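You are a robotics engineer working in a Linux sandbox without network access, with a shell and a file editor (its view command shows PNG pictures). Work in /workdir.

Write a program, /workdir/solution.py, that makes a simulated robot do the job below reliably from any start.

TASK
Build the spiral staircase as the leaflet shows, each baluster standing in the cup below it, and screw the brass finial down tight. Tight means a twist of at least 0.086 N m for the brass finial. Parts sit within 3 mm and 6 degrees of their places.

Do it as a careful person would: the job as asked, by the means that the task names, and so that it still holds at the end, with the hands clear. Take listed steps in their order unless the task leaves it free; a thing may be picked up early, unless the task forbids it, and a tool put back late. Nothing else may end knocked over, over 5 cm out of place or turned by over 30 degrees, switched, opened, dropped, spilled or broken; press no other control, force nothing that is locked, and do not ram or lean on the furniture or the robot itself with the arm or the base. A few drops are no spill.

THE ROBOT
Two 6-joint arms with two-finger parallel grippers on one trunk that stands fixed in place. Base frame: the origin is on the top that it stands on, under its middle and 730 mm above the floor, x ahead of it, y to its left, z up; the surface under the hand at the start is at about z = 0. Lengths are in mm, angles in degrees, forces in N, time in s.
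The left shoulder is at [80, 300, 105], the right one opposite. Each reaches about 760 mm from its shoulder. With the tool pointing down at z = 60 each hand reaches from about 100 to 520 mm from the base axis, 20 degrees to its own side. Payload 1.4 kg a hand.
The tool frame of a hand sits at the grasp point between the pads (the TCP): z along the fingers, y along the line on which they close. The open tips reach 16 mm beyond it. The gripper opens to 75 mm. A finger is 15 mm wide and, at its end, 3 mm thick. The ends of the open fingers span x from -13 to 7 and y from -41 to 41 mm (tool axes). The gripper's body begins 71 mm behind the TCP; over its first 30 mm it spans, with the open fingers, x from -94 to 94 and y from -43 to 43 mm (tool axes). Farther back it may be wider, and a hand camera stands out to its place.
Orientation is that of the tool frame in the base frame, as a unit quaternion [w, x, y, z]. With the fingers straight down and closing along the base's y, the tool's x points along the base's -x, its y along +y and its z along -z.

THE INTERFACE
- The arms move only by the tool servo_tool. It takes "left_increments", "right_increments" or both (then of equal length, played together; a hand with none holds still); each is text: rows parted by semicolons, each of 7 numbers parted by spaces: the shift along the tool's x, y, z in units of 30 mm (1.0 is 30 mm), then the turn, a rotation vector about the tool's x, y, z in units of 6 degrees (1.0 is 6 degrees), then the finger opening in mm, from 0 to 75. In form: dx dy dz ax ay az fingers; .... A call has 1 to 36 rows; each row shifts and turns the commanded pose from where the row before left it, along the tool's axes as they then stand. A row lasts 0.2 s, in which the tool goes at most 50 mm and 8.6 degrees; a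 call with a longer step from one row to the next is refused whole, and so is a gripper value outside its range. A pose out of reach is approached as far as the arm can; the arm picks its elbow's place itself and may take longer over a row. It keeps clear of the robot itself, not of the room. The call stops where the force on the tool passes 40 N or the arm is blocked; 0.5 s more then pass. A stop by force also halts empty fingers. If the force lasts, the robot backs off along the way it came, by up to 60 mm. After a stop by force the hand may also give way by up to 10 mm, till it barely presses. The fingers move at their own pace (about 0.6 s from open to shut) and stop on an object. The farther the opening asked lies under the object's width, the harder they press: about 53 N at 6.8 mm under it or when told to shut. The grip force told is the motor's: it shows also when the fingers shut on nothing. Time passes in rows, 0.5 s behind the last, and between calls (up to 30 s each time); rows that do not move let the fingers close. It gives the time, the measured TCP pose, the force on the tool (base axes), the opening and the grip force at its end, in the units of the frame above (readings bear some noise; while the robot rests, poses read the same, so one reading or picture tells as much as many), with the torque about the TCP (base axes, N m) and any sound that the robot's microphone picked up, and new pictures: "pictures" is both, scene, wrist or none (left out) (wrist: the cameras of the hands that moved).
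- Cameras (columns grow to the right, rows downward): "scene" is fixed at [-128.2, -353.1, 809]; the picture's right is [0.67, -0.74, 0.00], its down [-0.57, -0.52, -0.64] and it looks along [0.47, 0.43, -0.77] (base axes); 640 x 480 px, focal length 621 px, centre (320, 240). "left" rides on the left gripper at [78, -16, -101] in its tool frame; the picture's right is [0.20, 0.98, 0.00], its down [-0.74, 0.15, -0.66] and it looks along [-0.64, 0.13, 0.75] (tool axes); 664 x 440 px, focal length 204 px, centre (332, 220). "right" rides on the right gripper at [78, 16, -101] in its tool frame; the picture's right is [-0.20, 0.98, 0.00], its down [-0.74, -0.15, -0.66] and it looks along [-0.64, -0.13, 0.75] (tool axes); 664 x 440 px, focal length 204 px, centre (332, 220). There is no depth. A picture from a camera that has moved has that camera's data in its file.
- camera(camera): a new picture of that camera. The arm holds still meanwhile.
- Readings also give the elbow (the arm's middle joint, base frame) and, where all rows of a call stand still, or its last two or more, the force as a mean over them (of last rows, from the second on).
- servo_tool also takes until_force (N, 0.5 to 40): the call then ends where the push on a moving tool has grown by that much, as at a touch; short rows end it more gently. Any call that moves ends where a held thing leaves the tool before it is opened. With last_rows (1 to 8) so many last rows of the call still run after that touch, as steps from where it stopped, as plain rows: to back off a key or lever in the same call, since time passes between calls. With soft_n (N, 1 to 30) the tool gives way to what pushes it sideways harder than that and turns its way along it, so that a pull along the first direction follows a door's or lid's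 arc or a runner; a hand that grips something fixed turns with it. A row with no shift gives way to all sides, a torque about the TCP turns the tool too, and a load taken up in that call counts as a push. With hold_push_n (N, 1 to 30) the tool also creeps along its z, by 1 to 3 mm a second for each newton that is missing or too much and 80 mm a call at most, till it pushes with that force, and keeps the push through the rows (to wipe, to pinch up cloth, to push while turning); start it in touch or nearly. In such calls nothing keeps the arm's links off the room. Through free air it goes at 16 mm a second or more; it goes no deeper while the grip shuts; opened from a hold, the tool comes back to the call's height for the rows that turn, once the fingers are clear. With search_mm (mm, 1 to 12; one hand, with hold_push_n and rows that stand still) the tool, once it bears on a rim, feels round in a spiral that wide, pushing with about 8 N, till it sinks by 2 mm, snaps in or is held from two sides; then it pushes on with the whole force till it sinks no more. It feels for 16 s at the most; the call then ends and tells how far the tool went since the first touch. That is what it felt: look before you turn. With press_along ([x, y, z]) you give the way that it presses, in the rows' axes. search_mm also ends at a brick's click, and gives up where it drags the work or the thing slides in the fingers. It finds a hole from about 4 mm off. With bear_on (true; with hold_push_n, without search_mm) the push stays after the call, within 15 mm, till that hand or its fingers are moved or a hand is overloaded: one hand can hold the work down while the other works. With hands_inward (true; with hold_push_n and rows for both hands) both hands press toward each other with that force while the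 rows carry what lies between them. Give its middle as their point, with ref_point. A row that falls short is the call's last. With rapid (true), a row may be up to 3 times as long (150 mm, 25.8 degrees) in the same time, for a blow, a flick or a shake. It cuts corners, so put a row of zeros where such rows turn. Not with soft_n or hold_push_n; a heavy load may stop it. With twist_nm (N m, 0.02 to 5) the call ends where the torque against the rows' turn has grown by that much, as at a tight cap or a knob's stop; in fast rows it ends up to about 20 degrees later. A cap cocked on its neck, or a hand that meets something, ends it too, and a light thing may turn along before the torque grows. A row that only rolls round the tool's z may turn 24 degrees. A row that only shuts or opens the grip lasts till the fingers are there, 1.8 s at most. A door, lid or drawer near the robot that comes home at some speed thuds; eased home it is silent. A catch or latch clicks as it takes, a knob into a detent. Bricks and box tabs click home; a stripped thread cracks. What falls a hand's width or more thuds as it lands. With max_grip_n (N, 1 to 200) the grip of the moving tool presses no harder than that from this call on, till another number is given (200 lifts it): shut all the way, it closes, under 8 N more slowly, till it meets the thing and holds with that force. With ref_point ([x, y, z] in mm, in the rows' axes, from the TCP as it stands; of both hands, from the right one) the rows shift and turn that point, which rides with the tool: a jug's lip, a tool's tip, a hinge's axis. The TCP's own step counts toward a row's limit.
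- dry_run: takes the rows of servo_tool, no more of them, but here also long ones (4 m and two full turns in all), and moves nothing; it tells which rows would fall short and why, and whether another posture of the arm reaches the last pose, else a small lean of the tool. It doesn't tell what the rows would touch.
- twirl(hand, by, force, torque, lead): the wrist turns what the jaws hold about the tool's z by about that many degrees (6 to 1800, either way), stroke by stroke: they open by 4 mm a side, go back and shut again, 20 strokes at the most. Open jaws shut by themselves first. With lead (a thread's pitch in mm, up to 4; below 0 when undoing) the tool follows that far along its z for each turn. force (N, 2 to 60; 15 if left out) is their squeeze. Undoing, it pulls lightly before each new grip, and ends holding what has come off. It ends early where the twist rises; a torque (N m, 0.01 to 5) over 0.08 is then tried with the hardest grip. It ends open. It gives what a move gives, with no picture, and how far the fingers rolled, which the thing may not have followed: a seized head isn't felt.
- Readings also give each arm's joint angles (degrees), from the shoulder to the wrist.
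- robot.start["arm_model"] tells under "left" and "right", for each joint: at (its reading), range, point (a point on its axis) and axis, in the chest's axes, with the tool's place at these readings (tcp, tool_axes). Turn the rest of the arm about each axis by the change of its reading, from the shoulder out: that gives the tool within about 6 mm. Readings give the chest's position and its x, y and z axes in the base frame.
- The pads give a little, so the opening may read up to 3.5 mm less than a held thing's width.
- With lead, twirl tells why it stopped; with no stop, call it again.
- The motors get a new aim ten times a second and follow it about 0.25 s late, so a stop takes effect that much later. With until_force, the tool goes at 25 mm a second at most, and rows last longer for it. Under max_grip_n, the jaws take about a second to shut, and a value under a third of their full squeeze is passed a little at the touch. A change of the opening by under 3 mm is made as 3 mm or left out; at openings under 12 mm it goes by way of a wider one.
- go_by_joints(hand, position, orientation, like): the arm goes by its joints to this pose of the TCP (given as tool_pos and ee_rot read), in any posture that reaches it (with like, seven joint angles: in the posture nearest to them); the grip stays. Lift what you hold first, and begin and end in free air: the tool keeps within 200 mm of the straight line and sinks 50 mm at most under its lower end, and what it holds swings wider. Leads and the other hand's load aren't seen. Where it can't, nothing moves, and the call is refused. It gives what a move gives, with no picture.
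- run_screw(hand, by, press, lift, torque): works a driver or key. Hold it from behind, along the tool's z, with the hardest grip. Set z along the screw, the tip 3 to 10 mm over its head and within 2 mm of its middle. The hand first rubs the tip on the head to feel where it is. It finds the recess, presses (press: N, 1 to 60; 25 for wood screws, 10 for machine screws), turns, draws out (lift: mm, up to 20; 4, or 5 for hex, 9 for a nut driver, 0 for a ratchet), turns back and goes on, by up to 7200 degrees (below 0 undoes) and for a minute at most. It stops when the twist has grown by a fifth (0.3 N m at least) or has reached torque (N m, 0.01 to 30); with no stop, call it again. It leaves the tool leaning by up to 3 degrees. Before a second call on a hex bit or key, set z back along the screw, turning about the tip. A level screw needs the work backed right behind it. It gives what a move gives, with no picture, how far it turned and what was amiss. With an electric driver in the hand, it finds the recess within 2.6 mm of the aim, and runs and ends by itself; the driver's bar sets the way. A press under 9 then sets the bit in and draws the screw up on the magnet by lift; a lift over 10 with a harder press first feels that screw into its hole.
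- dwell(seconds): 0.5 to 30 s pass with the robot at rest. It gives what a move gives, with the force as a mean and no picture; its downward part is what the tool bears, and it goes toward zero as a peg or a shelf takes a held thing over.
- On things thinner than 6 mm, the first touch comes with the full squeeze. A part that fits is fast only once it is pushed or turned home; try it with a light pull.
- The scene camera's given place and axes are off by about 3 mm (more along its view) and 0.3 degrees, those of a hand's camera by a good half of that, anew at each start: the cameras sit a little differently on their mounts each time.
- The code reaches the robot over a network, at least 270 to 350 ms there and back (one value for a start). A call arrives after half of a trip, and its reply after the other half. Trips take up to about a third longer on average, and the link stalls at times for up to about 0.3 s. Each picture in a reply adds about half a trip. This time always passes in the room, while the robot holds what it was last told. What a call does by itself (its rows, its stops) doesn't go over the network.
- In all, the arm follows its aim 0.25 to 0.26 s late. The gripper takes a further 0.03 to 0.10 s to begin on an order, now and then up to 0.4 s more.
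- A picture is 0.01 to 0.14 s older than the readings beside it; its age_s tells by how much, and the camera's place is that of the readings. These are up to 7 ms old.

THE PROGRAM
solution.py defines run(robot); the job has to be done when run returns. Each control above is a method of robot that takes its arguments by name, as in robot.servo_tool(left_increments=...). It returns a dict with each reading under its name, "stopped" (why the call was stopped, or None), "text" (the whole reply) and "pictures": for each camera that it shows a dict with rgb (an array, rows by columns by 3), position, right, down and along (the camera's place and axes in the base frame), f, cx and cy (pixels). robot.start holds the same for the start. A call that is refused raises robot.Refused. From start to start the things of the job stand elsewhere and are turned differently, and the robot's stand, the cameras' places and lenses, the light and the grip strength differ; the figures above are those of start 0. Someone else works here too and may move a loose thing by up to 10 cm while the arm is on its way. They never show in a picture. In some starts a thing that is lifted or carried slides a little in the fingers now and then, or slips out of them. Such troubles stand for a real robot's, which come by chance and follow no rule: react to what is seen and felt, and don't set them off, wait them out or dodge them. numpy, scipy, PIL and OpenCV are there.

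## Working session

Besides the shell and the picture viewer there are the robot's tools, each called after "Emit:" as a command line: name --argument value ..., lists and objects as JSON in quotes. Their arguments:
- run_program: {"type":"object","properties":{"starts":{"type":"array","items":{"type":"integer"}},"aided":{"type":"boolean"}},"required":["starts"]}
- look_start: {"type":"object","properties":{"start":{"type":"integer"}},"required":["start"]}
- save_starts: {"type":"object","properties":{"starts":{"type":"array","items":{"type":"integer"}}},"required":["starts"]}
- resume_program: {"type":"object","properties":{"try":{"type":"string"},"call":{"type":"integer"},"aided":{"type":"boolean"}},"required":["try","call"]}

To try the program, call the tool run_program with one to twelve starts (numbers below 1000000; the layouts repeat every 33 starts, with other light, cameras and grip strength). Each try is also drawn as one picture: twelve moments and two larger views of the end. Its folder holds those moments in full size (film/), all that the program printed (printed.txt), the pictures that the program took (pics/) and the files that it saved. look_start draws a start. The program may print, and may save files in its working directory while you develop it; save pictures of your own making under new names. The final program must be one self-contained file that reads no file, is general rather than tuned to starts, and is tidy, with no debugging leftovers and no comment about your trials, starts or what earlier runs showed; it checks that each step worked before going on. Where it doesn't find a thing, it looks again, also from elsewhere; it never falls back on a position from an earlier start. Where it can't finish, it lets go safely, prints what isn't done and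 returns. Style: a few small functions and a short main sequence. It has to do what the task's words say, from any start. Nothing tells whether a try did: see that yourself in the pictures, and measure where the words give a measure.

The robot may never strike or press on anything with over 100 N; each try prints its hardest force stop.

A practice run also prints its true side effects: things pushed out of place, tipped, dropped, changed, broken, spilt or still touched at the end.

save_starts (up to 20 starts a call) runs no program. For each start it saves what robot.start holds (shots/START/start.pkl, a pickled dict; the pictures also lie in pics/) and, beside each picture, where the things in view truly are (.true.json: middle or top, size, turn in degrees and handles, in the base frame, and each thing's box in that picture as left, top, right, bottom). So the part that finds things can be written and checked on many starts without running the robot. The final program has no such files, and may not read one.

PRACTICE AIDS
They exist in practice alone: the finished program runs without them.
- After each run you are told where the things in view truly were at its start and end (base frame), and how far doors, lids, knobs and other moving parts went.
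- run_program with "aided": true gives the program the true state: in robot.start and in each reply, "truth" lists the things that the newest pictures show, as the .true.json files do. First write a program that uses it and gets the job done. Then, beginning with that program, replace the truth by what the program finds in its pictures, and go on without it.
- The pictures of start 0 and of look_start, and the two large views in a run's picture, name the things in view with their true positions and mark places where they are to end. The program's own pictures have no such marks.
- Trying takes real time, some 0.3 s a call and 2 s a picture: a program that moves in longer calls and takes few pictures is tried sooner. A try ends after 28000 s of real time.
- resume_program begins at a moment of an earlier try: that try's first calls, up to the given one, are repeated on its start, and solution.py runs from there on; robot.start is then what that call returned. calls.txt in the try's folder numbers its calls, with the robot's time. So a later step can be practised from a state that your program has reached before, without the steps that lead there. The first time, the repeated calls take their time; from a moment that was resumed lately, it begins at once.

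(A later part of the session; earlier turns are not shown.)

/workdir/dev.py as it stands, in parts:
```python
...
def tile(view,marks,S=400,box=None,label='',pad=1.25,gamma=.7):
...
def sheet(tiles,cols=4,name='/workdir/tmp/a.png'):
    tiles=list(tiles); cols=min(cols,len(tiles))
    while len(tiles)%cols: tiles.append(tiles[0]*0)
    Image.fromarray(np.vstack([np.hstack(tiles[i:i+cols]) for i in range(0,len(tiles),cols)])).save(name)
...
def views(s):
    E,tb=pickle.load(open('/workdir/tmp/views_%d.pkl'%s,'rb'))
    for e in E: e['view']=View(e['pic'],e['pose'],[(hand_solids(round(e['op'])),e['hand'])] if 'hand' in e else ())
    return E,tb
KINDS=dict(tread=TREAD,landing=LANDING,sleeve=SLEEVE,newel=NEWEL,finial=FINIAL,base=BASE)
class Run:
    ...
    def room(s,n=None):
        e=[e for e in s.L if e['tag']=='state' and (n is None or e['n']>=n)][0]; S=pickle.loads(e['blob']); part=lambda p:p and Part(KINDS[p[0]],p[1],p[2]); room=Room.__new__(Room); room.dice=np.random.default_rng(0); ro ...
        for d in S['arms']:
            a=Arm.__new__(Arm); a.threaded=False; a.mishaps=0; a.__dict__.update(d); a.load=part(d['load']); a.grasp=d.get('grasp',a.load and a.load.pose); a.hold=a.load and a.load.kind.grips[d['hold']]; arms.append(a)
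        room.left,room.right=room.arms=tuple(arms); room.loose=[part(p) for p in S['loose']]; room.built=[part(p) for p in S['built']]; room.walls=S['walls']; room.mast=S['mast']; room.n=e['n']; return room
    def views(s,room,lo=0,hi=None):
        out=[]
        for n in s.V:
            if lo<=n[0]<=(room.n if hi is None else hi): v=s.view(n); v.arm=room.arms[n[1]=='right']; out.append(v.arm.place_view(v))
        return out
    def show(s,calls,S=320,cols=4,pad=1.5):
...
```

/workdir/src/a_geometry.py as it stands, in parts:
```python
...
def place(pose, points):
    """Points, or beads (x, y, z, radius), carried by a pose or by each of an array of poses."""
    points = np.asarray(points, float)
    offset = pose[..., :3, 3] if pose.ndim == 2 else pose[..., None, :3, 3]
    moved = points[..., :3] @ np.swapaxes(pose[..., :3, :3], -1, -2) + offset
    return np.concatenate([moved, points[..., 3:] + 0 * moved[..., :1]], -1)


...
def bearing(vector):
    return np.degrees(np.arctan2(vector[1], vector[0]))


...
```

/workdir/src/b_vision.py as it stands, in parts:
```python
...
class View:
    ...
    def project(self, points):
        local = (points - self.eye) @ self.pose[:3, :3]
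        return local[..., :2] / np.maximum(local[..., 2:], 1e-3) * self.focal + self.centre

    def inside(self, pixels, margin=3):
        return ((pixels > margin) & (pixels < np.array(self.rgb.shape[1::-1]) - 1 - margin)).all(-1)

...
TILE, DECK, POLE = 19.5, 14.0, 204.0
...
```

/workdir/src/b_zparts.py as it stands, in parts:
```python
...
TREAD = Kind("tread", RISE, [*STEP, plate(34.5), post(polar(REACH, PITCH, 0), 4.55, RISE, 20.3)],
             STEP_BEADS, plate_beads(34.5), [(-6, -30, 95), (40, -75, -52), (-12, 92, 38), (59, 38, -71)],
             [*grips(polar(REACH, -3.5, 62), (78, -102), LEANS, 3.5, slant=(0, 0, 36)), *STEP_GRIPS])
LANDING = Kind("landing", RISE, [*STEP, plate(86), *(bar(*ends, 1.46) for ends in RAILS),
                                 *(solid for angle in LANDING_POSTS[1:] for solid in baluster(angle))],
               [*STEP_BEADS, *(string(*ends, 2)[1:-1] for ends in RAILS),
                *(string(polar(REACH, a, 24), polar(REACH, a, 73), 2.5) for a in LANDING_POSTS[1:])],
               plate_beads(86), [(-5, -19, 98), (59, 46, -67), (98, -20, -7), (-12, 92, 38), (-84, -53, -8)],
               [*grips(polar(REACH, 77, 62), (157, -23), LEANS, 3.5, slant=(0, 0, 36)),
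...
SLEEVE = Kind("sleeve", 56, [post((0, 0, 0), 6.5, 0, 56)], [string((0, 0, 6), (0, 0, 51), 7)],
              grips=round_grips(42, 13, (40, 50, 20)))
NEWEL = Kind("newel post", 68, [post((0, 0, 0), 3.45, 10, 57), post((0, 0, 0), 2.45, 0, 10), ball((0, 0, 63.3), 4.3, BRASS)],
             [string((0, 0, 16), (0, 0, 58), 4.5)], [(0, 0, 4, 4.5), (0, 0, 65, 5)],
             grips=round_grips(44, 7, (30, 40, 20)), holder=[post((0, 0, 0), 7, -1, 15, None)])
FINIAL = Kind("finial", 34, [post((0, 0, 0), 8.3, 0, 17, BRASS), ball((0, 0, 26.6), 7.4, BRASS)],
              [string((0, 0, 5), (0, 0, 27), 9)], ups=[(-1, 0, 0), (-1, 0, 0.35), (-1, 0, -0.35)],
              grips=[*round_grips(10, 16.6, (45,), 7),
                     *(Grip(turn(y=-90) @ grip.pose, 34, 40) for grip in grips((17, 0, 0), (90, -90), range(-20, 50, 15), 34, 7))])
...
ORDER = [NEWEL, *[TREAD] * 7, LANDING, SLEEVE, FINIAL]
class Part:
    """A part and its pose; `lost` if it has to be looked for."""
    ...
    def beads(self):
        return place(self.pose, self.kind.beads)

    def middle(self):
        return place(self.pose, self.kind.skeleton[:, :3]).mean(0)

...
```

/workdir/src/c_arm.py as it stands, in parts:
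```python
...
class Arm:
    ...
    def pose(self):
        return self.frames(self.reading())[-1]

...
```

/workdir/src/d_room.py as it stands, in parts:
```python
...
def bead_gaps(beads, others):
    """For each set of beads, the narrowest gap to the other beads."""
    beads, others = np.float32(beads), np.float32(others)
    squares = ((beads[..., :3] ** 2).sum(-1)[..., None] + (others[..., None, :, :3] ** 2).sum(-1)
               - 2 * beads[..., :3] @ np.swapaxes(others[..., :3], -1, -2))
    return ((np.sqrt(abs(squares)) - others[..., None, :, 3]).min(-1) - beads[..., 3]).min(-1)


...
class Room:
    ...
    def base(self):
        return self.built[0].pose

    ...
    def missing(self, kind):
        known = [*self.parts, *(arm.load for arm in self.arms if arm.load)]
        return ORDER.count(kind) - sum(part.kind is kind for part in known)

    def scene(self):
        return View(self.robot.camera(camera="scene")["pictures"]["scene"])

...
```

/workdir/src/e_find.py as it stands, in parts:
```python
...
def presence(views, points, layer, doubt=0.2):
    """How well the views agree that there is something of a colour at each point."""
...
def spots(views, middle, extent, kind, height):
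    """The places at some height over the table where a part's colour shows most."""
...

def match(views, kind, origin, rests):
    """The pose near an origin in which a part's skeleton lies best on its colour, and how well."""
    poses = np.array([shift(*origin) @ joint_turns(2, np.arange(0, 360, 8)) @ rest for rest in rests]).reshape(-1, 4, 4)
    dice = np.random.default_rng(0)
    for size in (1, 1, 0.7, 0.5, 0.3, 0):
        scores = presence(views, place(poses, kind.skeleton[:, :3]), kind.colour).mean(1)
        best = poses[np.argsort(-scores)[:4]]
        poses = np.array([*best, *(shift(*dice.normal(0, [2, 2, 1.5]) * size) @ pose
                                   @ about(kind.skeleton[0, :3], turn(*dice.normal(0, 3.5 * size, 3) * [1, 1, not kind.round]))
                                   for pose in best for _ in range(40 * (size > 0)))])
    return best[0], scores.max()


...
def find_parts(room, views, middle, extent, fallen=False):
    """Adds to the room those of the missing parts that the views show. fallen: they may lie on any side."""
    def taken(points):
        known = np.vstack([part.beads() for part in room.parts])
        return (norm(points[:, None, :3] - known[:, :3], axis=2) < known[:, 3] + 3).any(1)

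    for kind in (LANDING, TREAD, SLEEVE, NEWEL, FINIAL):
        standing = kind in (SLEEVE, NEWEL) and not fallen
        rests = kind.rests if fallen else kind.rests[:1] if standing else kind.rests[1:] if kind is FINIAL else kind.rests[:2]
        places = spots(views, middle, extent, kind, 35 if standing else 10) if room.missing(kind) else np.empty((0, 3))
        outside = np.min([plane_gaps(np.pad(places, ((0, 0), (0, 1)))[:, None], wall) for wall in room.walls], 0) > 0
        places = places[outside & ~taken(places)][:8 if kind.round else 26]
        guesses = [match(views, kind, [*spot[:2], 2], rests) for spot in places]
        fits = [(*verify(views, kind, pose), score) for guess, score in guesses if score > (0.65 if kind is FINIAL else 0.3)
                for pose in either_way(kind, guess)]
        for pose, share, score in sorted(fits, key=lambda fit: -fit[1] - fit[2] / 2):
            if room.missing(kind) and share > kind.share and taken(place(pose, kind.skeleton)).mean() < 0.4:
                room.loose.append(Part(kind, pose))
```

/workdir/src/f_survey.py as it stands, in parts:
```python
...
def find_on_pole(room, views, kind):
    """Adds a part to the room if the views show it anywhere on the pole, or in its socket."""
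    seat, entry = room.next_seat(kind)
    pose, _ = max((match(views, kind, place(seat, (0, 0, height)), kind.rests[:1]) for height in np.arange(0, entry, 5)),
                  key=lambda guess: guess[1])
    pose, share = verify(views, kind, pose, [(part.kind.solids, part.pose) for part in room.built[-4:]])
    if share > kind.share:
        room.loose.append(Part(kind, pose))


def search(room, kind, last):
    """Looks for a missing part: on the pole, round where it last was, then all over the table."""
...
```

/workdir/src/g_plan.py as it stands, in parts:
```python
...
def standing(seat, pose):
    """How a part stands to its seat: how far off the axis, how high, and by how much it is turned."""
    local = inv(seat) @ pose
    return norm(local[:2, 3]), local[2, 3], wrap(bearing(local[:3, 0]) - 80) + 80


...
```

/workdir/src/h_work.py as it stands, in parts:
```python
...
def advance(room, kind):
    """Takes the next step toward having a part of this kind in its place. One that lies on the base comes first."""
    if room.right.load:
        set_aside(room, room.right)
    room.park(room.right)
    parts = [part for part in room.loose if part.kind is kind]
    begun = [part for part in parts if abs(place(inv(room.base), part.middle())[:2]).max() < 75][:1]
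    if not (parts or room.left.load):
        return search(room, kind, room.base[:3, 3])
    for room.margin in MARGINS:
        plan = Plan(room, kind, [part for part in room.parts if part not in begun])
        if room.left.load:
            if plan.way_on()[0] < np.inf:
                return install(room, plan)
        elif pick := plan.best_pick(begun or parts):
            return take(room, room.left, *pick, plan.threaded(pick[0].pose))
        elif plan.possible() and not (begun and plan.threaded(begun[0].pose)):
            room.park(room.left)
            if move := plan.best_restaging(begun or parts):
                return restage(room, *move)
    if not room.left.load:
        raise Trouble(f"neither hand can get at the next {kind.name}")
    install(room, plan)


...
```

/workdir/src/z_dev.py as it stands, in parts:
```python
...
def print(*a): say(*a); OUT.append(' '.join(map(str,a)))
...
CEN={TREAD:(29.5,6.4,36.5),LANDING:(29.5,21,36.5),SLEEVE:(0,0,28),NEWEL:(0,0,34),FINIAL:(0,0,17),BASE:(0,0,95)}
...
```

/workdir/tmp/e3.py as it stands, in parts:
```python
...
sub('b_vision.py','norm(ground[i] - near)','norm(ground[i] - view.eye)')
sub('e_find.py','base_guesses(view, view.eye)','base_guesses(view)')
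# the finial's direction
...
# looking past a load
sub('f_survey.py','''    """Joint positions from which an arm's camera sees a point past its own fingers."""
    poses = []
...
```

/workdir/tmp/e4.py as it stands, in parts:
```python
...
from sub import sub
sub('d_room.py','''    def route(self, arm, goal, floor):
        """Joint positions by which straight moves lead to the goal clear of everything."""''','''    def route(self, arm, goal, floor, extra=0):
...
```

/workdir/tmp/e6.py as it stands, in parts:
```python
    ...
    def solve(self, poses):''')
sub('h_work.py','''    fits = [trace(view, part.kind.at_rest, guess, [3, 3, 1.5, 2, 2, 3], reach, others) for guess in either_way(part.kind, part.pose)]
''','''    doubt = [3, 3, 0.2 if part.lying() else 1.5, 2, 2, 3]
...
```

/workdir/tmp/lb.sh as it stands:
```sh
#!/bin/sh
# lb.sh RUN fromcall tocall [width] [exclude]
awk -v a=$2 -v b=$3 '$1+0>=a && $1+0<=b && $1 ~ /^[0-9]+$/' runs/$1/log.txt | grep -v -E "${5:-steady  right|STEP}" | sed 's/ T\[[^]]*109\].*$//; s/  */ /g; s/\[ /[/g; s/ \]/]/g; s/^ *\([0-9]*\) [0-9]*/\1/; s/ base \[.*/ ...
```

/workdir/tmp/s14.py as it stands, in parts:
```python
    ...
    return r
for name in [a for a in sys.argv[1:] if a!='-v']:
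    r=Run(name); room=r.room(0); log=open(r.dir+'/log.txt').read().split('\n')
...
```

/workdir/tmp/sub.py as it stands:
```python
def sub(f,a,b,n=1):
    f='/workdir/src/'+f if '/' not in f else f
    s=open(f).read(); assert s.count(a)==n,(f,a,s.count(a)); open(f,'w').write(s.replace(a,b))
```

```bash
cd /workdir && export OMP_NUM_THREADS=1 && cat > tmp/e1.py <<'E'
exec(open('/workdir/tmp/sub.py').read())
sub('e_find.py','''            if room.missing(kind) and share > kind.share and taken(place(pose, kind.skeleton)).mean() < 0.4:
''','''            rests = -6 < place(pose, kind.corners)[:, 2].min() < 11 + DECK * room.over_base(Part(kind, pose))
            if room.missing(kind) and share > kind.share and rests and taken(place(pose, kind.skeleton)).mean() < 0.4:
''')
sub('e_find.py','''            rests = -6 <''','''            grounded = -6 <''')
sub('e_find.py','''and rests and taken''','''and grounded and taken''')
sub('d_room.py','''    def scene(self):''','''    def over_base(self, part):
        return abs(place(inv(self.base), part.middle())[:2]).max() < 75

    def scene(self):''')
sub('h_work.py','''    begun = [part for part in parts if abs(place(inv(room.base), part.middle())[:2]).max() < 75][:1]''','''    begun = [part for part in parts if room.over_base(part)][:1]''')
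E
python tmp/e1.py; cat >> tmp/s14.py <<'E'
    if '-f' in sys.argv:
        room.walls=W; room.loose=[]; CEN={TREAD:(29.5,6.4,36.5),LANDING:(29.5,21,36.5),SLEEVE:(0,0,28),NEWEL:(0,0,34),FINIAL:(0,0,17)}
        NAME={v:k for k,v in KINDS.items()}
        TT=list({tuple(t['centre']):t for n in r.V if n[0]<=room.n for t in r.V[n]['truth']}.values())
        _ver=verify; SH={}
        def verify(*a):
            p,s=_ver(*a); SH[p.tobytes()]=s; return p,s
        for hi in [int(l.split()[0]) for l in log if ' found; ' in l and int(l.split()[0])<=room.n]:
            k=len(room.loose); find_parts(room,r.views(room,0,hi),room.base[:2,3],450)
            for p in room.loose[k:]:
                c=place(p.pose,CEN[p.kind]); t=min([t for t in TT if NAME[p.kind] in t['name']],key=lambda t:norm(t['centre']-c))
                print('     ',hi,NAME[p.kind],c.round(),'err %.0f'%norm(c-t['centre']),'low %.1f'%place(p.pose,p.kind.corners)[:,2].min(),'share %.2f'%SH[p.pose.tobytes()])
            if not any(room.missing(k) for k in ORDER): break
        verify=_ver
        print('      missing',[(k.name,[t['centre'] for t in TT if NAME[k] in t['name']][:9]) for k in set(ORDER) if room.missing(k)])
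E
sed -i "s/if a!='-v'/if a[0]!='-'/" tmp/s14.py; python tmp/s14.py 036_start2 036_start10 036_start1 -f 2>&1 | cut -c1-250
```

```text
036_start2 left [ 0.43 -0.31  0.25  0.91  1.52  4.16] [ 3.5  -5.26  1.24] [-0.16 -0.03  0.  ] base [358.12 414.8   14.  ] -83
036_start2 right [ 0.01 -0.    0.    3.08 -0.67 -2.2 ] [11.21 -7.08 -5.18] [-0.78 -0.61  0.  ] base [358.12 414.8   14.  ] -83
   walls [742.   512.12 242.    96.  ] true base [359.0, 420.0, 109.0] [359.0, 420.0, 109.0] -83.0
      95 landing [397. 661.  33.] err 5 low 0.5 share 0.97
      95 tread [323. 149.  38.] err 5 low 3.5 share 0.92
      95 tread [451. 265.  41.] err 4 low 4.5 share 0.86
      95 tread [180. 678.  35.] err 5 low -0.0 share 0.93
      95 tread [362. 262.  41.] err 6 low 4.5 share 0.82
      95 tread [ 96. 484.  35.] err 3 low -0.0 share 0.90
      95 tread [605. 170.  35.] err 5 low 0.4 share 0.92
      95 sleeve [242. 414.  33.] err 6 low 4.8 share 0.89
      95 newel [241. 364.  40.] err 6 low 5.5 share 0.87
      95 finial [203. 574.   9.] err 7 low 0.4 share 0.81
      120 tread [220. 252.  37.] err 6 low 0.2 share 0.93
      missing []
036_start10 left [0.95 0.49 0.2  3.13 2.39 0.81] [16.48 -1.86 -3.23] [-0.16 -0.79  0.  ] base [414.63 132.02  14.  ] -88
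036_start10 right [-1.82  0.66  0.64  2.83 -3.74  1.5 ] [13.46 -4.23 -4.28] [-0.4  -1.12 -0.  ] base [414.63 132.02  14.  ] -88
   walls [ 450.    532.63  -77.   -200.  ] true base [413.0, 134.0, 109.0] [413.0, 134.0, 109.0] -88.0
      86 landing [445. 343.  33.] err 6 low 0.1 share 0.97
      86 tread [455. -34.  41.] err 3 low 4.5 share 0.91
      86 tread [338. 402.  35.] err 1 low 0.6 share 0.93
      86 tread [236. 208.  37.] err 2 low -0.1 share 0.91
      86 tread [ 364. -134.   41.] err 5 low 4.4 share 0.87
      86 tread [ 234. -110.   37.] err 3 low 0.0 share 0.96
      86 tread [ 478. -135.   40.] err 2 low 3.5 share 0.89
      86 sleeve [243. 117.  31.] err 4 low 3.1 share 1.00
      86 newel [242.  69.  39.] err 1 low 5.2 share 0.95
      86 finial [128.   1.  10.] err 4 low 1.5 share 0.78
      missing [('tread', [[142.0, 95.0, 35.0], [236.0, -108.0, 38.0], [234.0, 208.0, 38.0], [362.0, -129.0, 42.0], [454.0, -32.0, 42.0], [478.0, -136.0, 42.0], [338.0, 403.0, 35.0]])]
036_start1 left [ 1.12 -0.12  1.48  4.24  1.42 -2.24] [21.62  4.87 -1.32] [ 0.19 -0.6   0.  ] base [376.41 420.17  14.  ] 90
036_start1 right [-0.04  1.16 -0.73 -1.02  1.17  1.58] [-10.01   2.94  -1.45] [-0.26 -0.83  0.  ] base [376.41 420.17  14.  ] 90
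   walls [758.   512.41 246.   108.  ] true base [376.0, 416.0, 109.0] [376.0, 416.0, 109.0] 90.0
      99 landing [370. 573.  41.] err 5 low 4.9 share 0.96
      99 tread [270. 273.  40.] err 6 low 3.5 share 0.93
      99 tread [142. 613.  35.] err 7 low 0.7 share 0.99
      99 tread [454. 272.  42.] err 4 low 5.1 share 0.83
      99 tread [109. 442.  34.] err 7 low -0.6 share 0.93
      99 tread [143. 227.  35.] err 5 low 0.4 share 0.88
      99 tread [456. 158.  39.] err 6 low 2.6 share 0.89
      99 tread [366. 287.  39.] err 4 low 4.4 share 0.79
      99 sleeve [243. 424.  34.] err 5 low 5.6 share 0.95
      99 newel [242. 376.  39.] err 6 low 4.6 share 0.92
      99 finial [237. 627.  14.] err 3 low 2.8 share 0.84
      missing []
```

```bash
cd /workdir && export OMP_NUM_THREADS=1 && cat > tmp/s15.py <<'E'
exec(open('dev.py').read())
r=Run(sys.argv[1]); room=r.room(0); V=r.views(room); c=np.array([float(sys.argv[2]),float(sys.argv[3]),0]); kind=KINDS[sys.argv[4]]
P=spots(V,room.base[:2,3],450,kind,10); near=[(i,p) for i,p in enumerate(P) if norm(p-c)<60]; print(len(P),near)
for i,p in near:
    g,s=match(V,kind,[*p[:2],2],kind.rests[:2]); pose,sh=verify(V,kind,g); print(i,g[:3,3],round(bearing(g[:3,0])),'score %.2f share %.2f'%(s,sh),pose[:3,3],'low',place(pose,kind.corners)[:,2].min())
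V=sorted([v for v in V if v.inside(v.project(c[None])).all()],key=lambda v:norm(v.eye-c))[:8]
sheet([tile(v,[(c+np.array([[50,50,70],[-50,-50,0],[50,-50,0],[-50,50,0]]),None)],320,label=v.n) for v in V],4)
E
python tmp/s15.py 036_start10 142 95 tread
```

```text
181 [(5, array([171.63, 111.02,  10.  ])), (16, array([120.63,  72.02,  10.  ]))]
5 [173.39 111.9   -1.64] -1 score 0.63 share 0.38 [174.64 109.52   5.05] low -4.117900154887467
16 [122.5   64.64   0.43] 32 score 0.37 share 0.27 [127.48  69.3   -9.2 ] low -18.193765735277672
```

View /workdir/tmp/a.png

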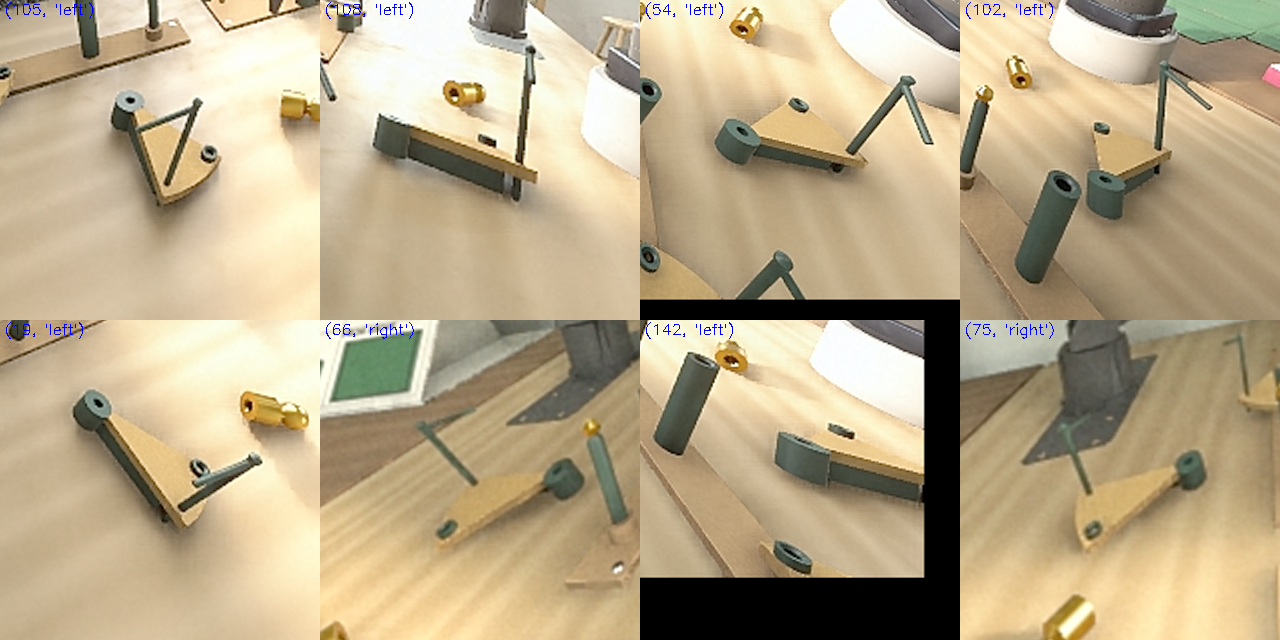

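```bash
cd /workdir && export OMP_NUM_THREADS=1 && cat > tmp/e1.py <<'E'
exec(open('/workdir/tmp/sub.py').read())
sub('e_find.py','''def match(views, kind, origin, rests):
    """The pose near an origin in which a part's skeleton lies best on its colour, and how well."""
''','''def taken(room, points):
    """Which points lie in a part that is known already."""
    gaps = bead_gaps(np.pad(points.reshape(-1, 1, 3), ((0, 0), (0, 0), (0, 1))), np.vstack([part.beads() for part in room.parts]))
    return gaps.reshape(points.shape[:-1]) < 3


def match(room, views, kind, origin, rests):
    """The pose near an origin in which a part's skeleton lies best on its colour, and how well."""
''')
sub('e_find.py','''        scores = presence(views, place(poses, kind.skeleton[:, :3]), kind.colour).mean(1)
''','''        points = place(poses, kind.skeleton[:, :3])
        scores = (presence(views, points, kind.colour) * ~taken(room, points)).mean(1)
''')
sub('e_find.py','''    def taken(points):
        known = np.vstack([part.beads() for part in room.parts])
        return (norm(points[:, None, :3] - known[:, :3], axis=2) < known[:, 3] + 3).any(1)

    for kind in (LANDING, TREAD, SLEEVE, NEWEL, FINIAL):''','''    for kind in (LANDING, TREAD, SLEEVE, NEWEL, FINIAL):''')
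sub('e_find.py','outside & ~taken(places)','outside & ~taken(room, places)')
sub('e_find.py','match(views, kind, [*spot[:2], 2], rests)','match(room, views, kind, [*spot[:2], 2], rests)')
sub('e_find.py','taken(place(pose, kind.skeleton)).mean() < 0.4','taken(room, place(pose, kind.skeleton[:, :3])).mean() < 0.4')
sub('f_survey.py','match(views, kind, place(seat','match(room, views, kind, place(seat')
E
python tmp/e1.py; time python tmp/s14.py 036_start10 -f 2>&1 | cut -c1-150;  sh tmp/lb.sh 036_start10 560 720 150 "steady  right|STEP|lags|lower|set_home" | head -60
```

```text
036_start10 left [0.95 0.49 0.2  3.13 2.39 0.81] [16.48 -1.86 -3.23] [-0.16 -0.79  0.  ] base [414.63 132.02  14.  ] -88
036_start10 right [-1.82  0.66  0.64  2.83 -3.74  1.5 ] [13.46 -4.23 -4.28] [-0.4  -1.12 -0.  ] base [414.63 132.02  14.  ] -88
   walls [ 450.    532.63  -77.   -200.  ] true base [413.0, 134.0, 109.0] [413.0, 134.0, 109.0] -88.0
      86 landing [445. 343.  33.] err 6 low 0.1 share 0.97
      86 tread [455. -34.  41.] err 3 low 4.5 share 0.91
      86 tread [338. 402.  35.] err 1 low 0.6 share 0.93
      86 tread [236. 208.  37.] err 2 low -0.1 share 0.91
      86 tread [ 364. -134.   41.] err 5 low 4.4 share 0.87
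      86 tread [ 234. -110.   37.] err 3 low 0.0 share 0.96
      86 tread [ 478. -135.   40.] err 2 low 3.5 share 0.89
      86 sleeve [243. 117.  31.] err 4 low 3.1 share 1.00
      86 newel [242.  69.  39.] err 1 low 5.2 share 0.95
      86 finial [128.   1.  10.] err 4 low 1.5 share 0.78
      98 tread [142.  93.  31.] err 4 low -3.2 share 0.95
      missing []
560 accept False [0 0 0] [2 -0 -178] tread [387 115 151] y-161 T[387 118 152] y-161 t2 Lt0.85 Lt0.80
560 take left tread@[415 131 116] b-170/58 True
565 refit True tread [388 115 151] y-161 T[387 118 152] y-161 t2 lag[-0 0 -2] Lt0.86
568 refit True tread [389 116 151] y-161 T[387 118 152] y-161 t2 lag[0 0 -1] Lt0.91
572 took hand[1 1 0][0 -0 -0] w2 Lt0.76
581 sight [0 0 1] a116 hand[2 3 -7][0 -0 -2] w3 lag[1 0 1] Lt0.80 Lt0.70
583 sight [0 0 5] a123 hand[1 1 -8][0 -2 -1] w3 lag[-0 1 -0] Lt0.69 Lt0.73
585 sight [-0 -0 7] a124 hand[0 -0 -9][0 -1 0] w3 lag[-0 -0 0] Lt0.84 Lt0.66
590 accept False [0 0 -2] [1 0 109] tread [392 152 151] y127 T[390 154 152] y127 t2 Lt0.82 Lt0.91
590 take left tread@[415 133 115] -102/70 True
594 refit True tread [392 152 152] y127 T[390 154 152] y127 t2 lag[-0 0 -0] Lt0.91
596 refit True tread [392 152 152] y128 T[390 154 152] y127 t2 lag[-0 2 -1] Lt0.78
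599 refit True tread [392 152 152] y127 T[390 154 152] y127 t2 lag[0 0 2] Lt0.80
604 took hand[1 -0 -2][2 -0 -0] w2 Lt0.81
618 sight [-0 0 8] a-0 hand[0 1 -1][2 0 0] w2 lag[-0 -1 2] Lt0.82 Lt0.77
622 accept True [-0 0 0] [0 1 -0] tread [442 147 152] y17 T[440 150 152] y18 t2 Lt0.86 Lt0.90
622 take left landing@[453 302 2] -36/40 False
626 refit True landing [444 345 32] y59 T[441 346 33] y59 t11 lag[-1 -1 -1] Ll0.93
628 refit True landing [444 345 33] y59 T[441 346 33] y59 t11 lag[-0 -0 -1] Ll0.93
631 refit True landing [444 345 33] y59 T[441 346 33] y59 t11 lag[0 0 0] Ll0.97
636 took hand[-1 -4 5][-3 1 0] w5 Ll0.92
636 thread 5.0
641 sight [0 0 98] a5 hand[-2 -4 5][-3 2 0] w5 lag[-0 0 1] Ll0.88 Lr0.89
645 sight [0 0 93] a5 hand[-2 -4 5][-3 2 0] w5 lag[-0 0 3] Ll0.86 Lr0.98
647 sight [0 -0 75] a4 hand[-2 -4 5][-4 2 0] w5 lag[0 -0 0] Ll0.87 Lr1.00
655 sight [0 0 5] a-0 hand[-1 -6 5][-4 1 0] w5 lag[0 0 -0] Ll0.81 Lt0.93
659 accept True [-0 -0 0] [-1 2 0] landing [421 169 168] y47 T[419 171 169] y47 t2 Ll0.84 Lt0.94
659 take left sleeve@[243 117 3] 0/50 False
664 refit True sleeve [243 118 32] y24 T[242 120 33] y-90 t0 lag[-0 0 -0] Ls0.90
666 refit True sleeve [243 118 32] y25 T[242 120 33] y-90 t0 lag[0 -1 -0] Ls0.90
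668 refit True sleeve [243 117 32] y25 T[242 120 33] y-90 t0 lag[0 -0 -0] Ls0.91
674 took hand[-1 -0 -2][-1 2 0] w11 Ls0.76
674 thread -75.0
677 sight [1 -1 85] a-75 hand[-0 -0 0][-0 2 0] w11 lag[-0 0 0] Ls0.94 Lr0.97
679 sight [-0 1 70] a-75 hand[-0 -0 0][-0 2 0] w11 lag[-0 -0 -0] Ls0.92 Lr0.88
682 sight [-1 -0 72] a-75 hand[-0 -0 0][-0 2 -0] w11 lag[0 -0 -0] Ls0.94 Lr0.84
685 sight [-0 0 66] a-75 hand[-0 0 0][-0 2 0] w11 lag[-1 0 9] Ls0.92 Lr0.87
687 sight [0 -0 76] a-74 hand[-0 0 0][-0 2 0] w11 lag[0 -0 0] Ls0.94 Lr0.92
691 sight [1 -2 75] a-75 hand[-0 -0 -0][-0 2 0] w11 lag[0 0 -0] Ls0.94 Lr0.93
695 sight [1 0 69] a-74 hand[-0 0 0][-0 2 0] w11 lag[-0 0 -1] Ls0.93 Lr0.87
700 sight [0 -4 68] a-74 hand[-0 0 0][-0 2 0] w11 lag[1 -0 11] Ls0.94 Lr0.81
703 sight [0 -2 78] a-75 hand[-0 0 0][-0 2 0] w11 lag[0 -0 0] Ls0.94 Lr0.89
707 sight [-1 2 71] a-74 hand[-0 0 -0][-0 2 0] w11 lag[-0 -0 0] Ls0.94 Lr0.90
709 sight [-0 0 55] a-74 hand[-0 0 0][-0 2 0] w11 lag[1 -0 -1] Ls0.94 Lr1.00
716 sight [0 0 9] a-75 hand[-1 0 0][-0 1 -0] w11 lag[0 0 2] Ls0.85 Ll0.92
720 accept True [-0 -0 -0] [0 0 -75] sleeve [416 133 178] y2 T[414 134 179] y-110 t0 Ls0.87 Ll0.93
720 take left finial@[135 17 10] b0/90 False
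real	0m35.952s
user	0m34.358s
sys	0m1.028s
```

```bash
cd /workdir && grep -n -E "Trouble|restage|search" runs/036_start10/log.txt | cut -c1-140; n=$(grep -m1 -E "restage right tread@\[ *4[0-3]" runs/036_start10/log.txt | awk '{print $1}'); echo $n; sh tmp/lb.sh 036_start10 $((n-32)) $((n+25)) 150 "steady  right|STEP"
```

```text
148: 463  1253 search  tread [415.  131.6  14. ]
152: 482  1309 restage  right tread@[403. 134. 107.] ~78/60 [ 84.8 -92.4   2.8]
155: 486  1324 Trouble: the tread is not where it was.
159: 488  1327 search  tread [459.4 118.3 131.2]
```

```bash
cd /workdir && sh tmp/lb.sh 036_start10 436 520 170 "steady  right"; python - <<'E'
exec(open('dev.py').read())
r=Run('036_start10'); N=[n[0] for n in r.V if 445<n[0]<487]; print(N); r.show(N[:12],310,4)
E
```

```text
436 refit True tread [393 153 135] y123 T[391 156 135] y123 t2 lag[-0 -0 -1] Lt0.88
439 refit True tread [393 154 135] y121 T[391 156 135] y123 t2 lag[-0 -0 -1] Lt0.90
443 took hand[-0 -0 -0][0 0 0] w2 Lt0.78
443 STEP 7 tread cpu 88 mem 211
443 lower [415 131 99] ..
458 lags -0 -1 -1 -2 -2 0 -1 -0 1 1 1 3 4 4 way [[8.0, 135], [7.0, 0]]
458 set_home 0.0
459 sight [0 -0 5] a-0 hand[-0 -0 -0][0 0 1] w2 lag[-0 -0 -0] Lt0.81 Lt0.83
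463 accept True [-0 -0 1] [0 2 -0] tread [445 131 135] y-13 T[445 134 135] y-12 t2 Lt0.84 Lt0.92
463 STEP 8 tread cpu 90 mem 211
463 search tread [415 131 14]
482 found; missing []
482 found; missing []
482 STEP 8 tread cpu 93 mem 211
482 restage right tread@[403 134 107] ~78/60 [84 -92 2]
482 take right tread@[403 134 107] ~78/60
486 refit False tread [440 131 135] y-7 T[445 134 135] y-12 t2 lag[-0 -1 3] Lt0.78 Lt0.57 Lt0.00 Rt0.39
486 Trouble: the tread is not where it was.
486 steady left
488 STEP 8 tread cpu 97 mem 211
488 search tread [459 118 131]
506 found; missing ['tread']
506 found; missing ['tread']
[459, 463, 468, 471, 474, 477, 480, 486]
```

View /workdir/tmp/a.png

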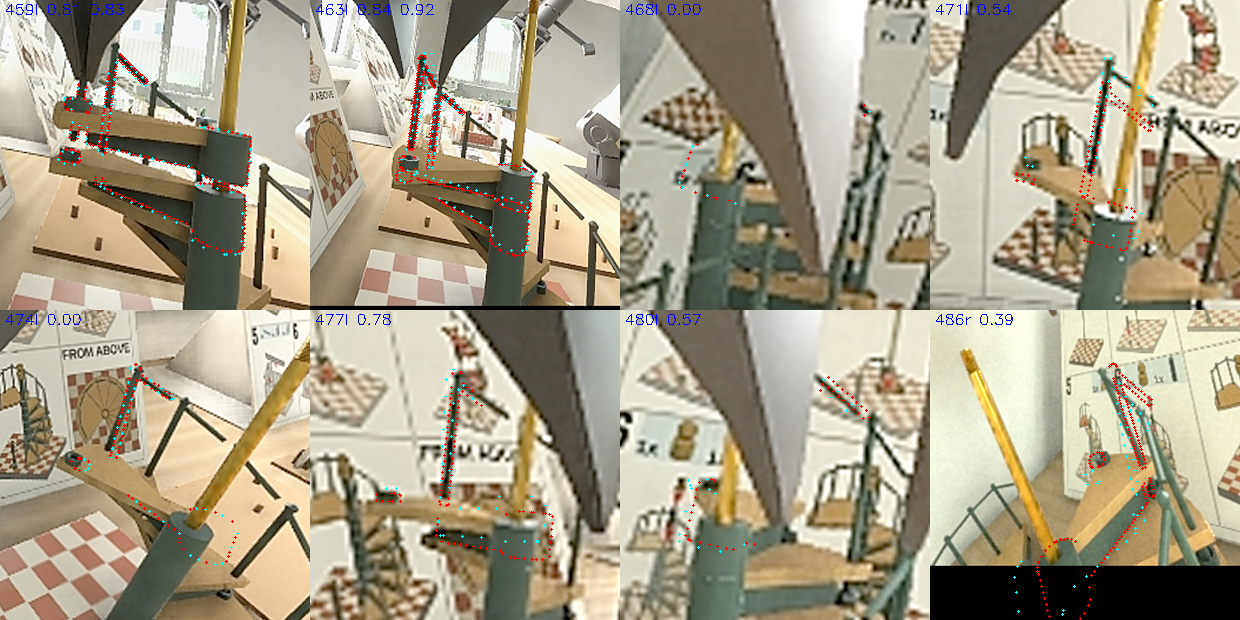

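```bash
cd /workdir && cat > tmp/e1.py <<'E'
exec(open('/workdir/tmp/sub.py').read())
sub('f_survey.py','''    if share > kind.share:
        room.loose.append(Part(kind, pose))
''','''    off, height, _ = standing(seat, pose)
    if share > kind.share and off < 5.5 and height > -4:
        room.loose.append(Part(kind, pose))
''')
E
python tmp/e1.py; for s in 0 3 4 10 18 24 25; do n=$(grep -m1 -E "STEP 11 finial" runs/036_start$s/log.txt | awk '{print $1}'); m=$(grep -m1 -E "STEP 12" runs/036_start$s/log.txt | awk '{print $1}'); echo "== $s"; sh tmp/lb.sh 036_start$s $n ${m:-9999} 130 "steady  right|STEP|refit|found|search" | head -34; done
```

```text
== 0
706 accept True [-0 -0 0] [-0 -0 -99] sleeve [373 126 179] y-17 T[374 125 179] y-131 t1 Ls0.95 Ll0.90
706 take left finial@[240 244 18] b0/90 False
722 took hand[-0 -0 -1][0 -0 -0] w16 Lf0.79
722 thread -105.0
728 sight [-1 0 24] a255 hand[-1 0 -1][0 -2 0] w16 lag[-0 -0 1] Lf0.77 Ls0.97
731 sight [0 0 16] a255 hand[-1 -0 -1][0 -2 0] w16 lag[-0 -0 0] Lf0.82 Ls0.95
733 sight [-0 -0 8] a255 hand[-0 0 -1][1 -2 0] w16 lag[0 0 4] Lf0.67 Ls0.92
734 !! servo_tool None {'heard': 'thud, thud'}
736 Trouble: the finial is not where it should be.
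736 steady left
759 Trouble: neither hand can get at the next finial.
759 steady left
761 Trouble: neither hand can get at the next finial.
761 steady left
763 Trouble: neither hand can get at the next finial.
763 steady left
765 Trouble: neither hand can get at the next finial.
765 steady left
767 Trouble: neither hand can get at the next finial.
767 steady left
769 Trouble: neither hand can get at the next finial.
769 steady left
771 Trouble: neither hand can get at the next finial.
771 steady left
== 3
813 accept True [0 -0 -1] [0 0 -109] sleeve [429 532 178] y-12 T[424 527 179] y-125 t0 Ls0.94 Ll0.85
813 take left finial@[164 443 9] b0/90 False
830 took hand[0 -0 -2][-0 -5 -0] w16 Lf0.79
830 thread -95.0
835 sight [8 -0 11] a-94 hand[0 -0 -2][-0 -4 0] w16 lag[-3 3 -9] Lf0.77 Ls0.56
839 sight [9 -1 13] a-92 hand[-0 0 -2][0 -1 0] w16 lag[-4 5 -5] Lf0.71 Ls0.47
843 sight [8 1 13] a-92 hand[-0 0 -1][0 0 0] w16 lag[-5 5 -5] Lf0.78 Ls0.57
848 sight [8 -1 13] a-92 hand[-0 0 -2][0 -1 0] w16 lag[-2 6 9] Lf0.67 Ls0.51
852 sight [7 1 13] a-92 hand[0 -0 -2][-0 -3 -0] w16 lag[-4 4 -6] Lf0.76 Ls0.54
856 sight [-5 -2 16] a-95 hand[0 -0 -2][0 -5 -0] w16 lag[0 -1 0] Lf0.80 Ls0.63
859 sight [0 -2 17] a-94 hand[-0 0 -1][0 -1 0] w16 lag[0 0 0] Lf0.75 Ls0.63
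861 sight [-0 -1 13] a-95 hand[-0 0 -1][0 -0 -0] w16 lag[0 0 7] Lf0.80 Ls0.55
863 sight [0 -0 20] a-94 hand[-0 0 -2][-0 0 0] w16 lag[0 0 -0] Lf0.88 Ls0.58
867 sight [-1 2 18] a-95 hand[-0 0 -2][-0 -2 0] w16 lag[0 -0 1] Lf0.74 Ls0.54
870 sight [-1 -0 15] a-95 hand[0 -0 -2][-0 -4 -0] w16 lag[0 0 0] Lf0.82 Ls0.52
875 sight [0 2 13] a-95 hand[0 -0 -2][-0 -3 0] w16 lag[0 0 7] Lf0.81 Ls0.55
877 sight [0 2 21] a-94 hand[-0 0 -2][0 -2 -0] w16 lag[-0 -0 0] Lf0.72 Ls0.56
879 sight [-0 -2 17] a-94 hand[-0 0 -2][0 -1 0] w16 lag[0 0 -0] Lf0.74 Ls0.59
881 sight [0 -6 5] a-95 hand[1 0 -4][1 -8 0] w16 lag[1 0 3] Lf0.85 Ls0.49
885 sight [0 -3 32] a-95 hand[0 -0 -2][-0 -4 -0] w16 lag[-1 -1 13] Lf0.76 Ls0.57
889 sight [-0 4 18] a-95 hand[-0 -0 -1][-0 -1 -0] w16 lag[-0 0 -0] Lf0.82 Ls0.53
892 sight [1 3 16] a-94 hand[-0 0 -2][0 -2 0] w16 lag[-0 0 -0] Lf0.72 Ls0.49
897 sight [0 3 12] a-95 hand[-0 -0 -2][-1 -1 -0] w16 lag[-0 0 7] Lf0.69 Ls0.55
899 sight [-0 3 21] a-95 hand[0 -0 -2][-0 -2 -0] w16 lag[-0 0 0] Lf0.78 Ls0.58
902 sight [-0 -0 17] a-94 hand[-0 -0 -2][-0 -3 0] w16 lag[0 0 0] Lf0.69 Ls0.51
904 sight [-0 0 12] a-95 hand[0 -0 -2][-0 -2 -0] w16 lag[0 0 7] Lf0.67 Ls0.53
905 Trouble: the finial does not go on.
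905 steady left
908 relocate 
912 thread -95.0
917 sight [-3 0 23] a-95 hand[0 -0 -2][-1 -2 -0] w16 lag[1 -2 1] Lf0.66 Ls0.59
920 sight [-0 3 16] a-95 hand[-0 -0 -1][-0 -2 -0] w16 lag[-0 -0 0] Lf0.72 Ls0.56
922 sight [-0 -2 19] a-95 hand[-0 -1 -1][-2 -3 -0] w16 lag[0 0 0] Lf0.62 Ls0.55
926 sight [1 -0 11] a-94 hand[-0 -0 -2][-0 -2 -0] w16 lag[1 0 8] Lf0.68 Ls0.57
== 4
684 accept True [-0 -0 -0] [0 1 -64] sleeve [358 217 177] y0 T[355 216 179] y-110 t0 Ls0.92 Ll0.81
684 take left finial@[467 145 8] ~b-180/-75 False
700 took hand[3 -1 -3][-0 -0 -0] w16 Lf0.70
700 thread -65.0
705 Trouble: the base is not where it should be.
705 steady left
708 relocate 
712 thread -65.0
717 Trouble: the base is not where it should be.
717 steady left
720 relocate 
731 set_aside left
731 put_down left [155 74 8]
740 take left finial@[157 76 8] b0/90 False
756 took hand[2 0 3][0 2 0] w16 Lf0.68
756 thread -80.0
762 sight [-0 0 23] a-80 hand[1 0 4][0 8 0] w16 lag[0 -0 -0] Lf0.89 Ls0.89
764 sight [-0 0 17] a-79 hand[1 0 4][-0 5 0] w16 lag[-0 -0 0] Lf0.70 Ls0.90
766 sight [-1 0 12] a-79 hand[1 0 4][0 6 0] w16 lag[0 -1 7] Lf0.82 Ls0.93
768 sight [1 0 19] a-79 hand[1 0 4][0 6 0] w16 lag[0 0 -1] Lf0.85 Ls0.89
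771 sight [0 -2 17] a-80 hand[1 0 4][-0 5 0] w16 lag[-0 0 0] Lf0.81 Ls0.90
773 sight [-0 -0 4] a-80 hand[-1 1 2][0 6 0] w16 lag[0 -0 2] Lf0.80 Ls0.79
776 accept True [0 0 2] [-3 -4 -83] finial [352 216 224] y11 T[355 216 229] y-144 t0 Lf0.90 Ls0.54
776 tighten 
== 10
720 accept True [-0 -0 -0] [0 0 -75] sleeve [416 133 178] y2 T[414 134 179] y-110 t0 Ls0.87 Ll0.93
720 take left finial@[135 17 10] b0/90 False
734 took hand[-0 0 1][0 3 -0] w17 Lf0.73
734 thread -85.0
740 sight [0 -3 20] a-84 hand[0 -0 0][-0 -0 0] w16 lag[-0 0 -0] Lf0.77 Ls0.90
744 sight [-0 2 16] a-85 hand[0 -0 0][-0 0 -0] w16 lag[-0 0 -2] Lf0.71 Ls0.83
746 sight [0 -1 15] a-85 hand[0 -0 0][-0 0 0] w16 lag[-0 -0 0] Lf0.76 Ls0.95
749 sight [-0 -0 2] a-85 hand[-1 -0 -1][-0 -2 0] w16 lag[0 -0 0] Lf0.85 Ls0.89
752 accept True [0 0 3] [-2 -3 -86] finial [413 131 227] y21 T[413 134 229] y-169 t0 Lf0.84 Ls0.93
752 tighten 
== 18
726 accept True [0 -0 0] [0 1 -145] sleeve [405 125 179] y17 T[402 122 179] y-95 t0 Ls0.93 Ll0.94
728 restage right finial@[286 73 8] b-180/-105 [157 50 8]
728 take right finial@[286 73 8] b-180/-105
743 took hand[-0 -0 5][-0 3 0] w16 Rf0.77
743 put_down right [157 50 8]
754 take left finial@[158 48 13] b0/75 False
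767 took hand[2 -0 1][-0 -2 0] w16 Lf0.93
767 thread 80.0
771 sight [-2 -0 21] a80 hand[2 -0 1][-0 -0 -0] w16 lag[0 0 -0] Lf0.81 Ls0.98
774 sight [0 1 16] a79 hand[2 -1 1][-0 -1 -0] w16 lag[-0 -0 -0] Lf0.87 Ls0.93
776 sight [2 1 11] a79 hand[2 -1 1][-0 -1 -0] w16 lag[-2 -1 6] Lf0.84 Ls0.87
778 sight [2 0 20] a79 hand[2 -1 1][-0 -2 -0] w16 lag[-1 -0 0] Lf0.88 Ls1.00
782 sight [-0 1 17] a80 hand[2 -0 1][-0 -2 -0] w16 lag[0 0 -0] Lf0.94 Ls1.00
784 sight [0 0 5] a79 hand[0 -0 0][0 -2 0] w16 lag[-0 -0 2] Lf0.62 Ls0.89
787 accept True [0 0 4] [-0 0 79] finial [404 123 229] y-87 T[403 122 229] y80 t0 Lf0.72 Ls0.96
787 tighten 
== 24
754 accept True [-0 0 -1] [-0 0 -109] sleeve [352 99 176] y-33 T[354 100 179] y-147 t0 Ls0.89 Ll0.97
756 take left finial@[139 169 2] b0/75 False
760 Trouble: the finial lies the other way round.
760 steady left
764 restage left finial@[137 141 5] b-180/-105 [186 -80 8]
764 take left finial@[137 141 5] b-180/-105
780 took hand[-3 0 4][1 -2 -0] w17 Lf0.58
780 put_down left [186 -80 8]
787 take left finial@[185 -77 16] b0/105 False
802 took hand[-0 0 0][1 2 0] w16 Lf0.69
802 thread 245.0
808 sight [0 -0 24] a245 hand[-0 -0 0][0 -3 0] w16 lag[0 0 1] Lf0.83 Ls0.97
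812 sight [-0 0 17] a244 hand[-0 -0 0][0 -2 0] w16 lag[-0 -0 -0] Lf0.68 Ls0.97
814 sight [0 0 3] a245 hand[0 0 -1][2 -5 0] w16 lag[-0 -0 1] Lf0.72 Ls1.00
817 accept True [-0 0 2] [-4 -4 -115] finial [350 98 226] y-9 T[354 100 229] y-171 t0 Lf0.81 Ls0.98
817 tighten 
== 25
662 accept True [0 -0 -0] [0 0 -9] sleeve [404 332 176] y-22 T[409 332 179] y178 t0 Ls0.95 Ll0.95
662 take left finial@[323 73 17] b0/105 False
676 took hand[2 0 3][-0 3 -0] w16 Lf0.73
676 thread 5.0
681 sight [0 1 21] a4 hand[1 0 3][1 3 -0] w16 lag[1 -0 -1] Lf0.79 Ls0.78
685 sight [0 -4 17] a4 hand[1 -0 3][-0 2 -0] w16 lag[1 -1 0] Lf0.86 Ls0.74
689 sight [-1 -0 20] a5 hand[0 -1 4][-1 6 -0] w16 lag[-0 0 2] Lf0.58 Ls0.72
690 Trouble: the left arm cannot reach a pose.
690 steady left
693 thread 5.0
699 sight [-2 1 24] a5 hand[1 0 3][-0 3 -0] w16 lag[-0 0 1] Lf0.86 Ls0.74
702 sight [-2 -1 18] a5 hand[-0 0 5][0 8 0] w16 lag[0 0 -0] Lf0.63 Ls0.75
702 Trouble: the left arm cannot reach a pose.
702 steady left
705 set_aside left
705 put_down left [167 95 8]
713 take left finial@[165 101 11] b0/90 False
727 took hand[0 0 1][0 -1 0] w16 Lf0.81
727 thread 10.0
733 sight [2 0 21] a9 hand[1 0 0][0 -7 0] w16 lag[-0 0 -0] Lf0.94 Ls0.92
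736 sight [0 0 16] a10 hand[1 0 0][0 -7 0] w16 lag[-0 -0 -0] Lf0.89 Ls0.95
738 sight [0 -0 6] a9 hand[1 0 0][1 -7 -1] w16 lag[0 0 2] Lf0.90 Ls0.82
741 accept True [-0 0 4] [0 -3 7] finial [406 334 227] y25 T[409 333 229] y-178 t0 Lf0.76 Ls0.79
741 tighten 
```

```bash
cd /workdir && export OMP_NUM_THREADS=1 && cat > tmp/s16.py <<'E'
exec(open('dev.py').read())
import re
for name in sys.argv[2:]:
    r=Run(name); out=[]
    for l in open(r.dir+'/log.txt'):
        m=re.match(r' *(\d+) .* sight .*hand\[[^]]*\]\[([^]]*)\].* L%s[0-9.]+ L. ?'%sys.argv[1][0],l)
        if m and re.search(r'L%s[0-9.]+ L[a-z][0-9.]+ base'%sys.argv[1][0],l):
            n=(int(m[1]),'left'); T=[t for t in r.V[n]['truth'] if sys.argv[1] in t['name']]
            out.append('%s:%.0f/%s'%(m[1],float(m[2].split()[1]),T[0]['tilt'] if T else '?'))
    print(name,*out[:22])
E
python tmp/s16.py finial 036_start0 036_start3 036_start4 036_start10 036_start18 036_start24 036_start25 | cut -c1-330;  python tmp/s16.py sleeve 036_start0 036_start3 036_start4 036_start10 036_start18 036_start24 036_start25 | cut -c1-230; python tmp/s16.py newel 036_start0 036_start3 036_start4 036_start10 036_start18 036_start24 036_start25 | cut -c1-230
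```

```text
036_start0 728:-2/2 731:-3/3 733:-3/3
036_start3 835:-4/8 839:-2/7 843:0/3 848:-2/1 852:-4/2 856:-5/4 859:-1/6 861:-0/1 863:0/2 867:-2/1 870:-4/3 875:-4/4 877:-3/5 879:-2/4 881:-9/0 885:-5/6 889:-1/1 892:-3/4 897:-1/7 899:-3/6 902:-3/5 904:-3/7
036_start4 762:8/6 764:6/1 766:6/3 768:6/4 771:6/3 773:7/0
036_start10 740:-0/1 744:0/3 746:0/3 749:-2/0
036_start18 771:-1/11 774:-1/10 776:-2/9 778:-2/10 782:-2/11 784:-3/7
036_start24 808:-4/13 812:-2/6 814:-6/0
036_start25 681:4/2 685:3/3 689:6/2 699:4/5 702:8/2 733:-7/2 736:-7/8 738:-8/7
036_start0 671:-1/1 675:-1/1 677:-1/0 679:-1/1 681:-1/1 683:-1/1 685:-1/1 689:-1/1 692:-1/1 695:-1/1 702:-2/1
036_start3 794:2/4 798:1/4 800:2/3 809:1/0
036_start4 649:-2/2 653:-2/2 655:-1/3 657:-1/1 660:-1/2 663:-2/1 665:-1/2 667:-1/1 671:-1/1 673:-1/1 680:-1/0
036_start10 677:2/3 679:2/2 682:3/2 685:3/3 687:3/2 691:3/2 695:3/2 700:3/3 703:3/2 707:3/1 709:3/2 716:2/1
036_start18 705:3/2 709:3/2 711:3/2 715:3/2 722:2/1
036_start24 737:-1/3 739:-1/2 741:-1/2 743:-2/2 750:-3/1
036_start25 643:-0/0 647:0/0 649:0/0 651:-0/1 658:-0/0
036_start0 116:2/2 120:2/2 123:1/3 125:1/4 127:1/3
036_start3 120:2/2 124:2/0 127:1/1 131:2/2 135:1/1 137:1/2
036_start4 106:1/4 110:1/2 114:1/4 117:1/4 119:2/3
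036_start10 163:0/2 166:1/1 170:1/2 172:1/1 174:1/1 176:1/1
036_start18 97:-1/1 100:-2/1 103:-2/2 105:-2/2 107:-2/1
036_start24 103:2/0 107:2/1 110:0/0 112:2/2 114:2/1
036_start25 111:0/2 115:0/2 119:-1/1 122:-0/0 124:-0/1 126:0/2
```

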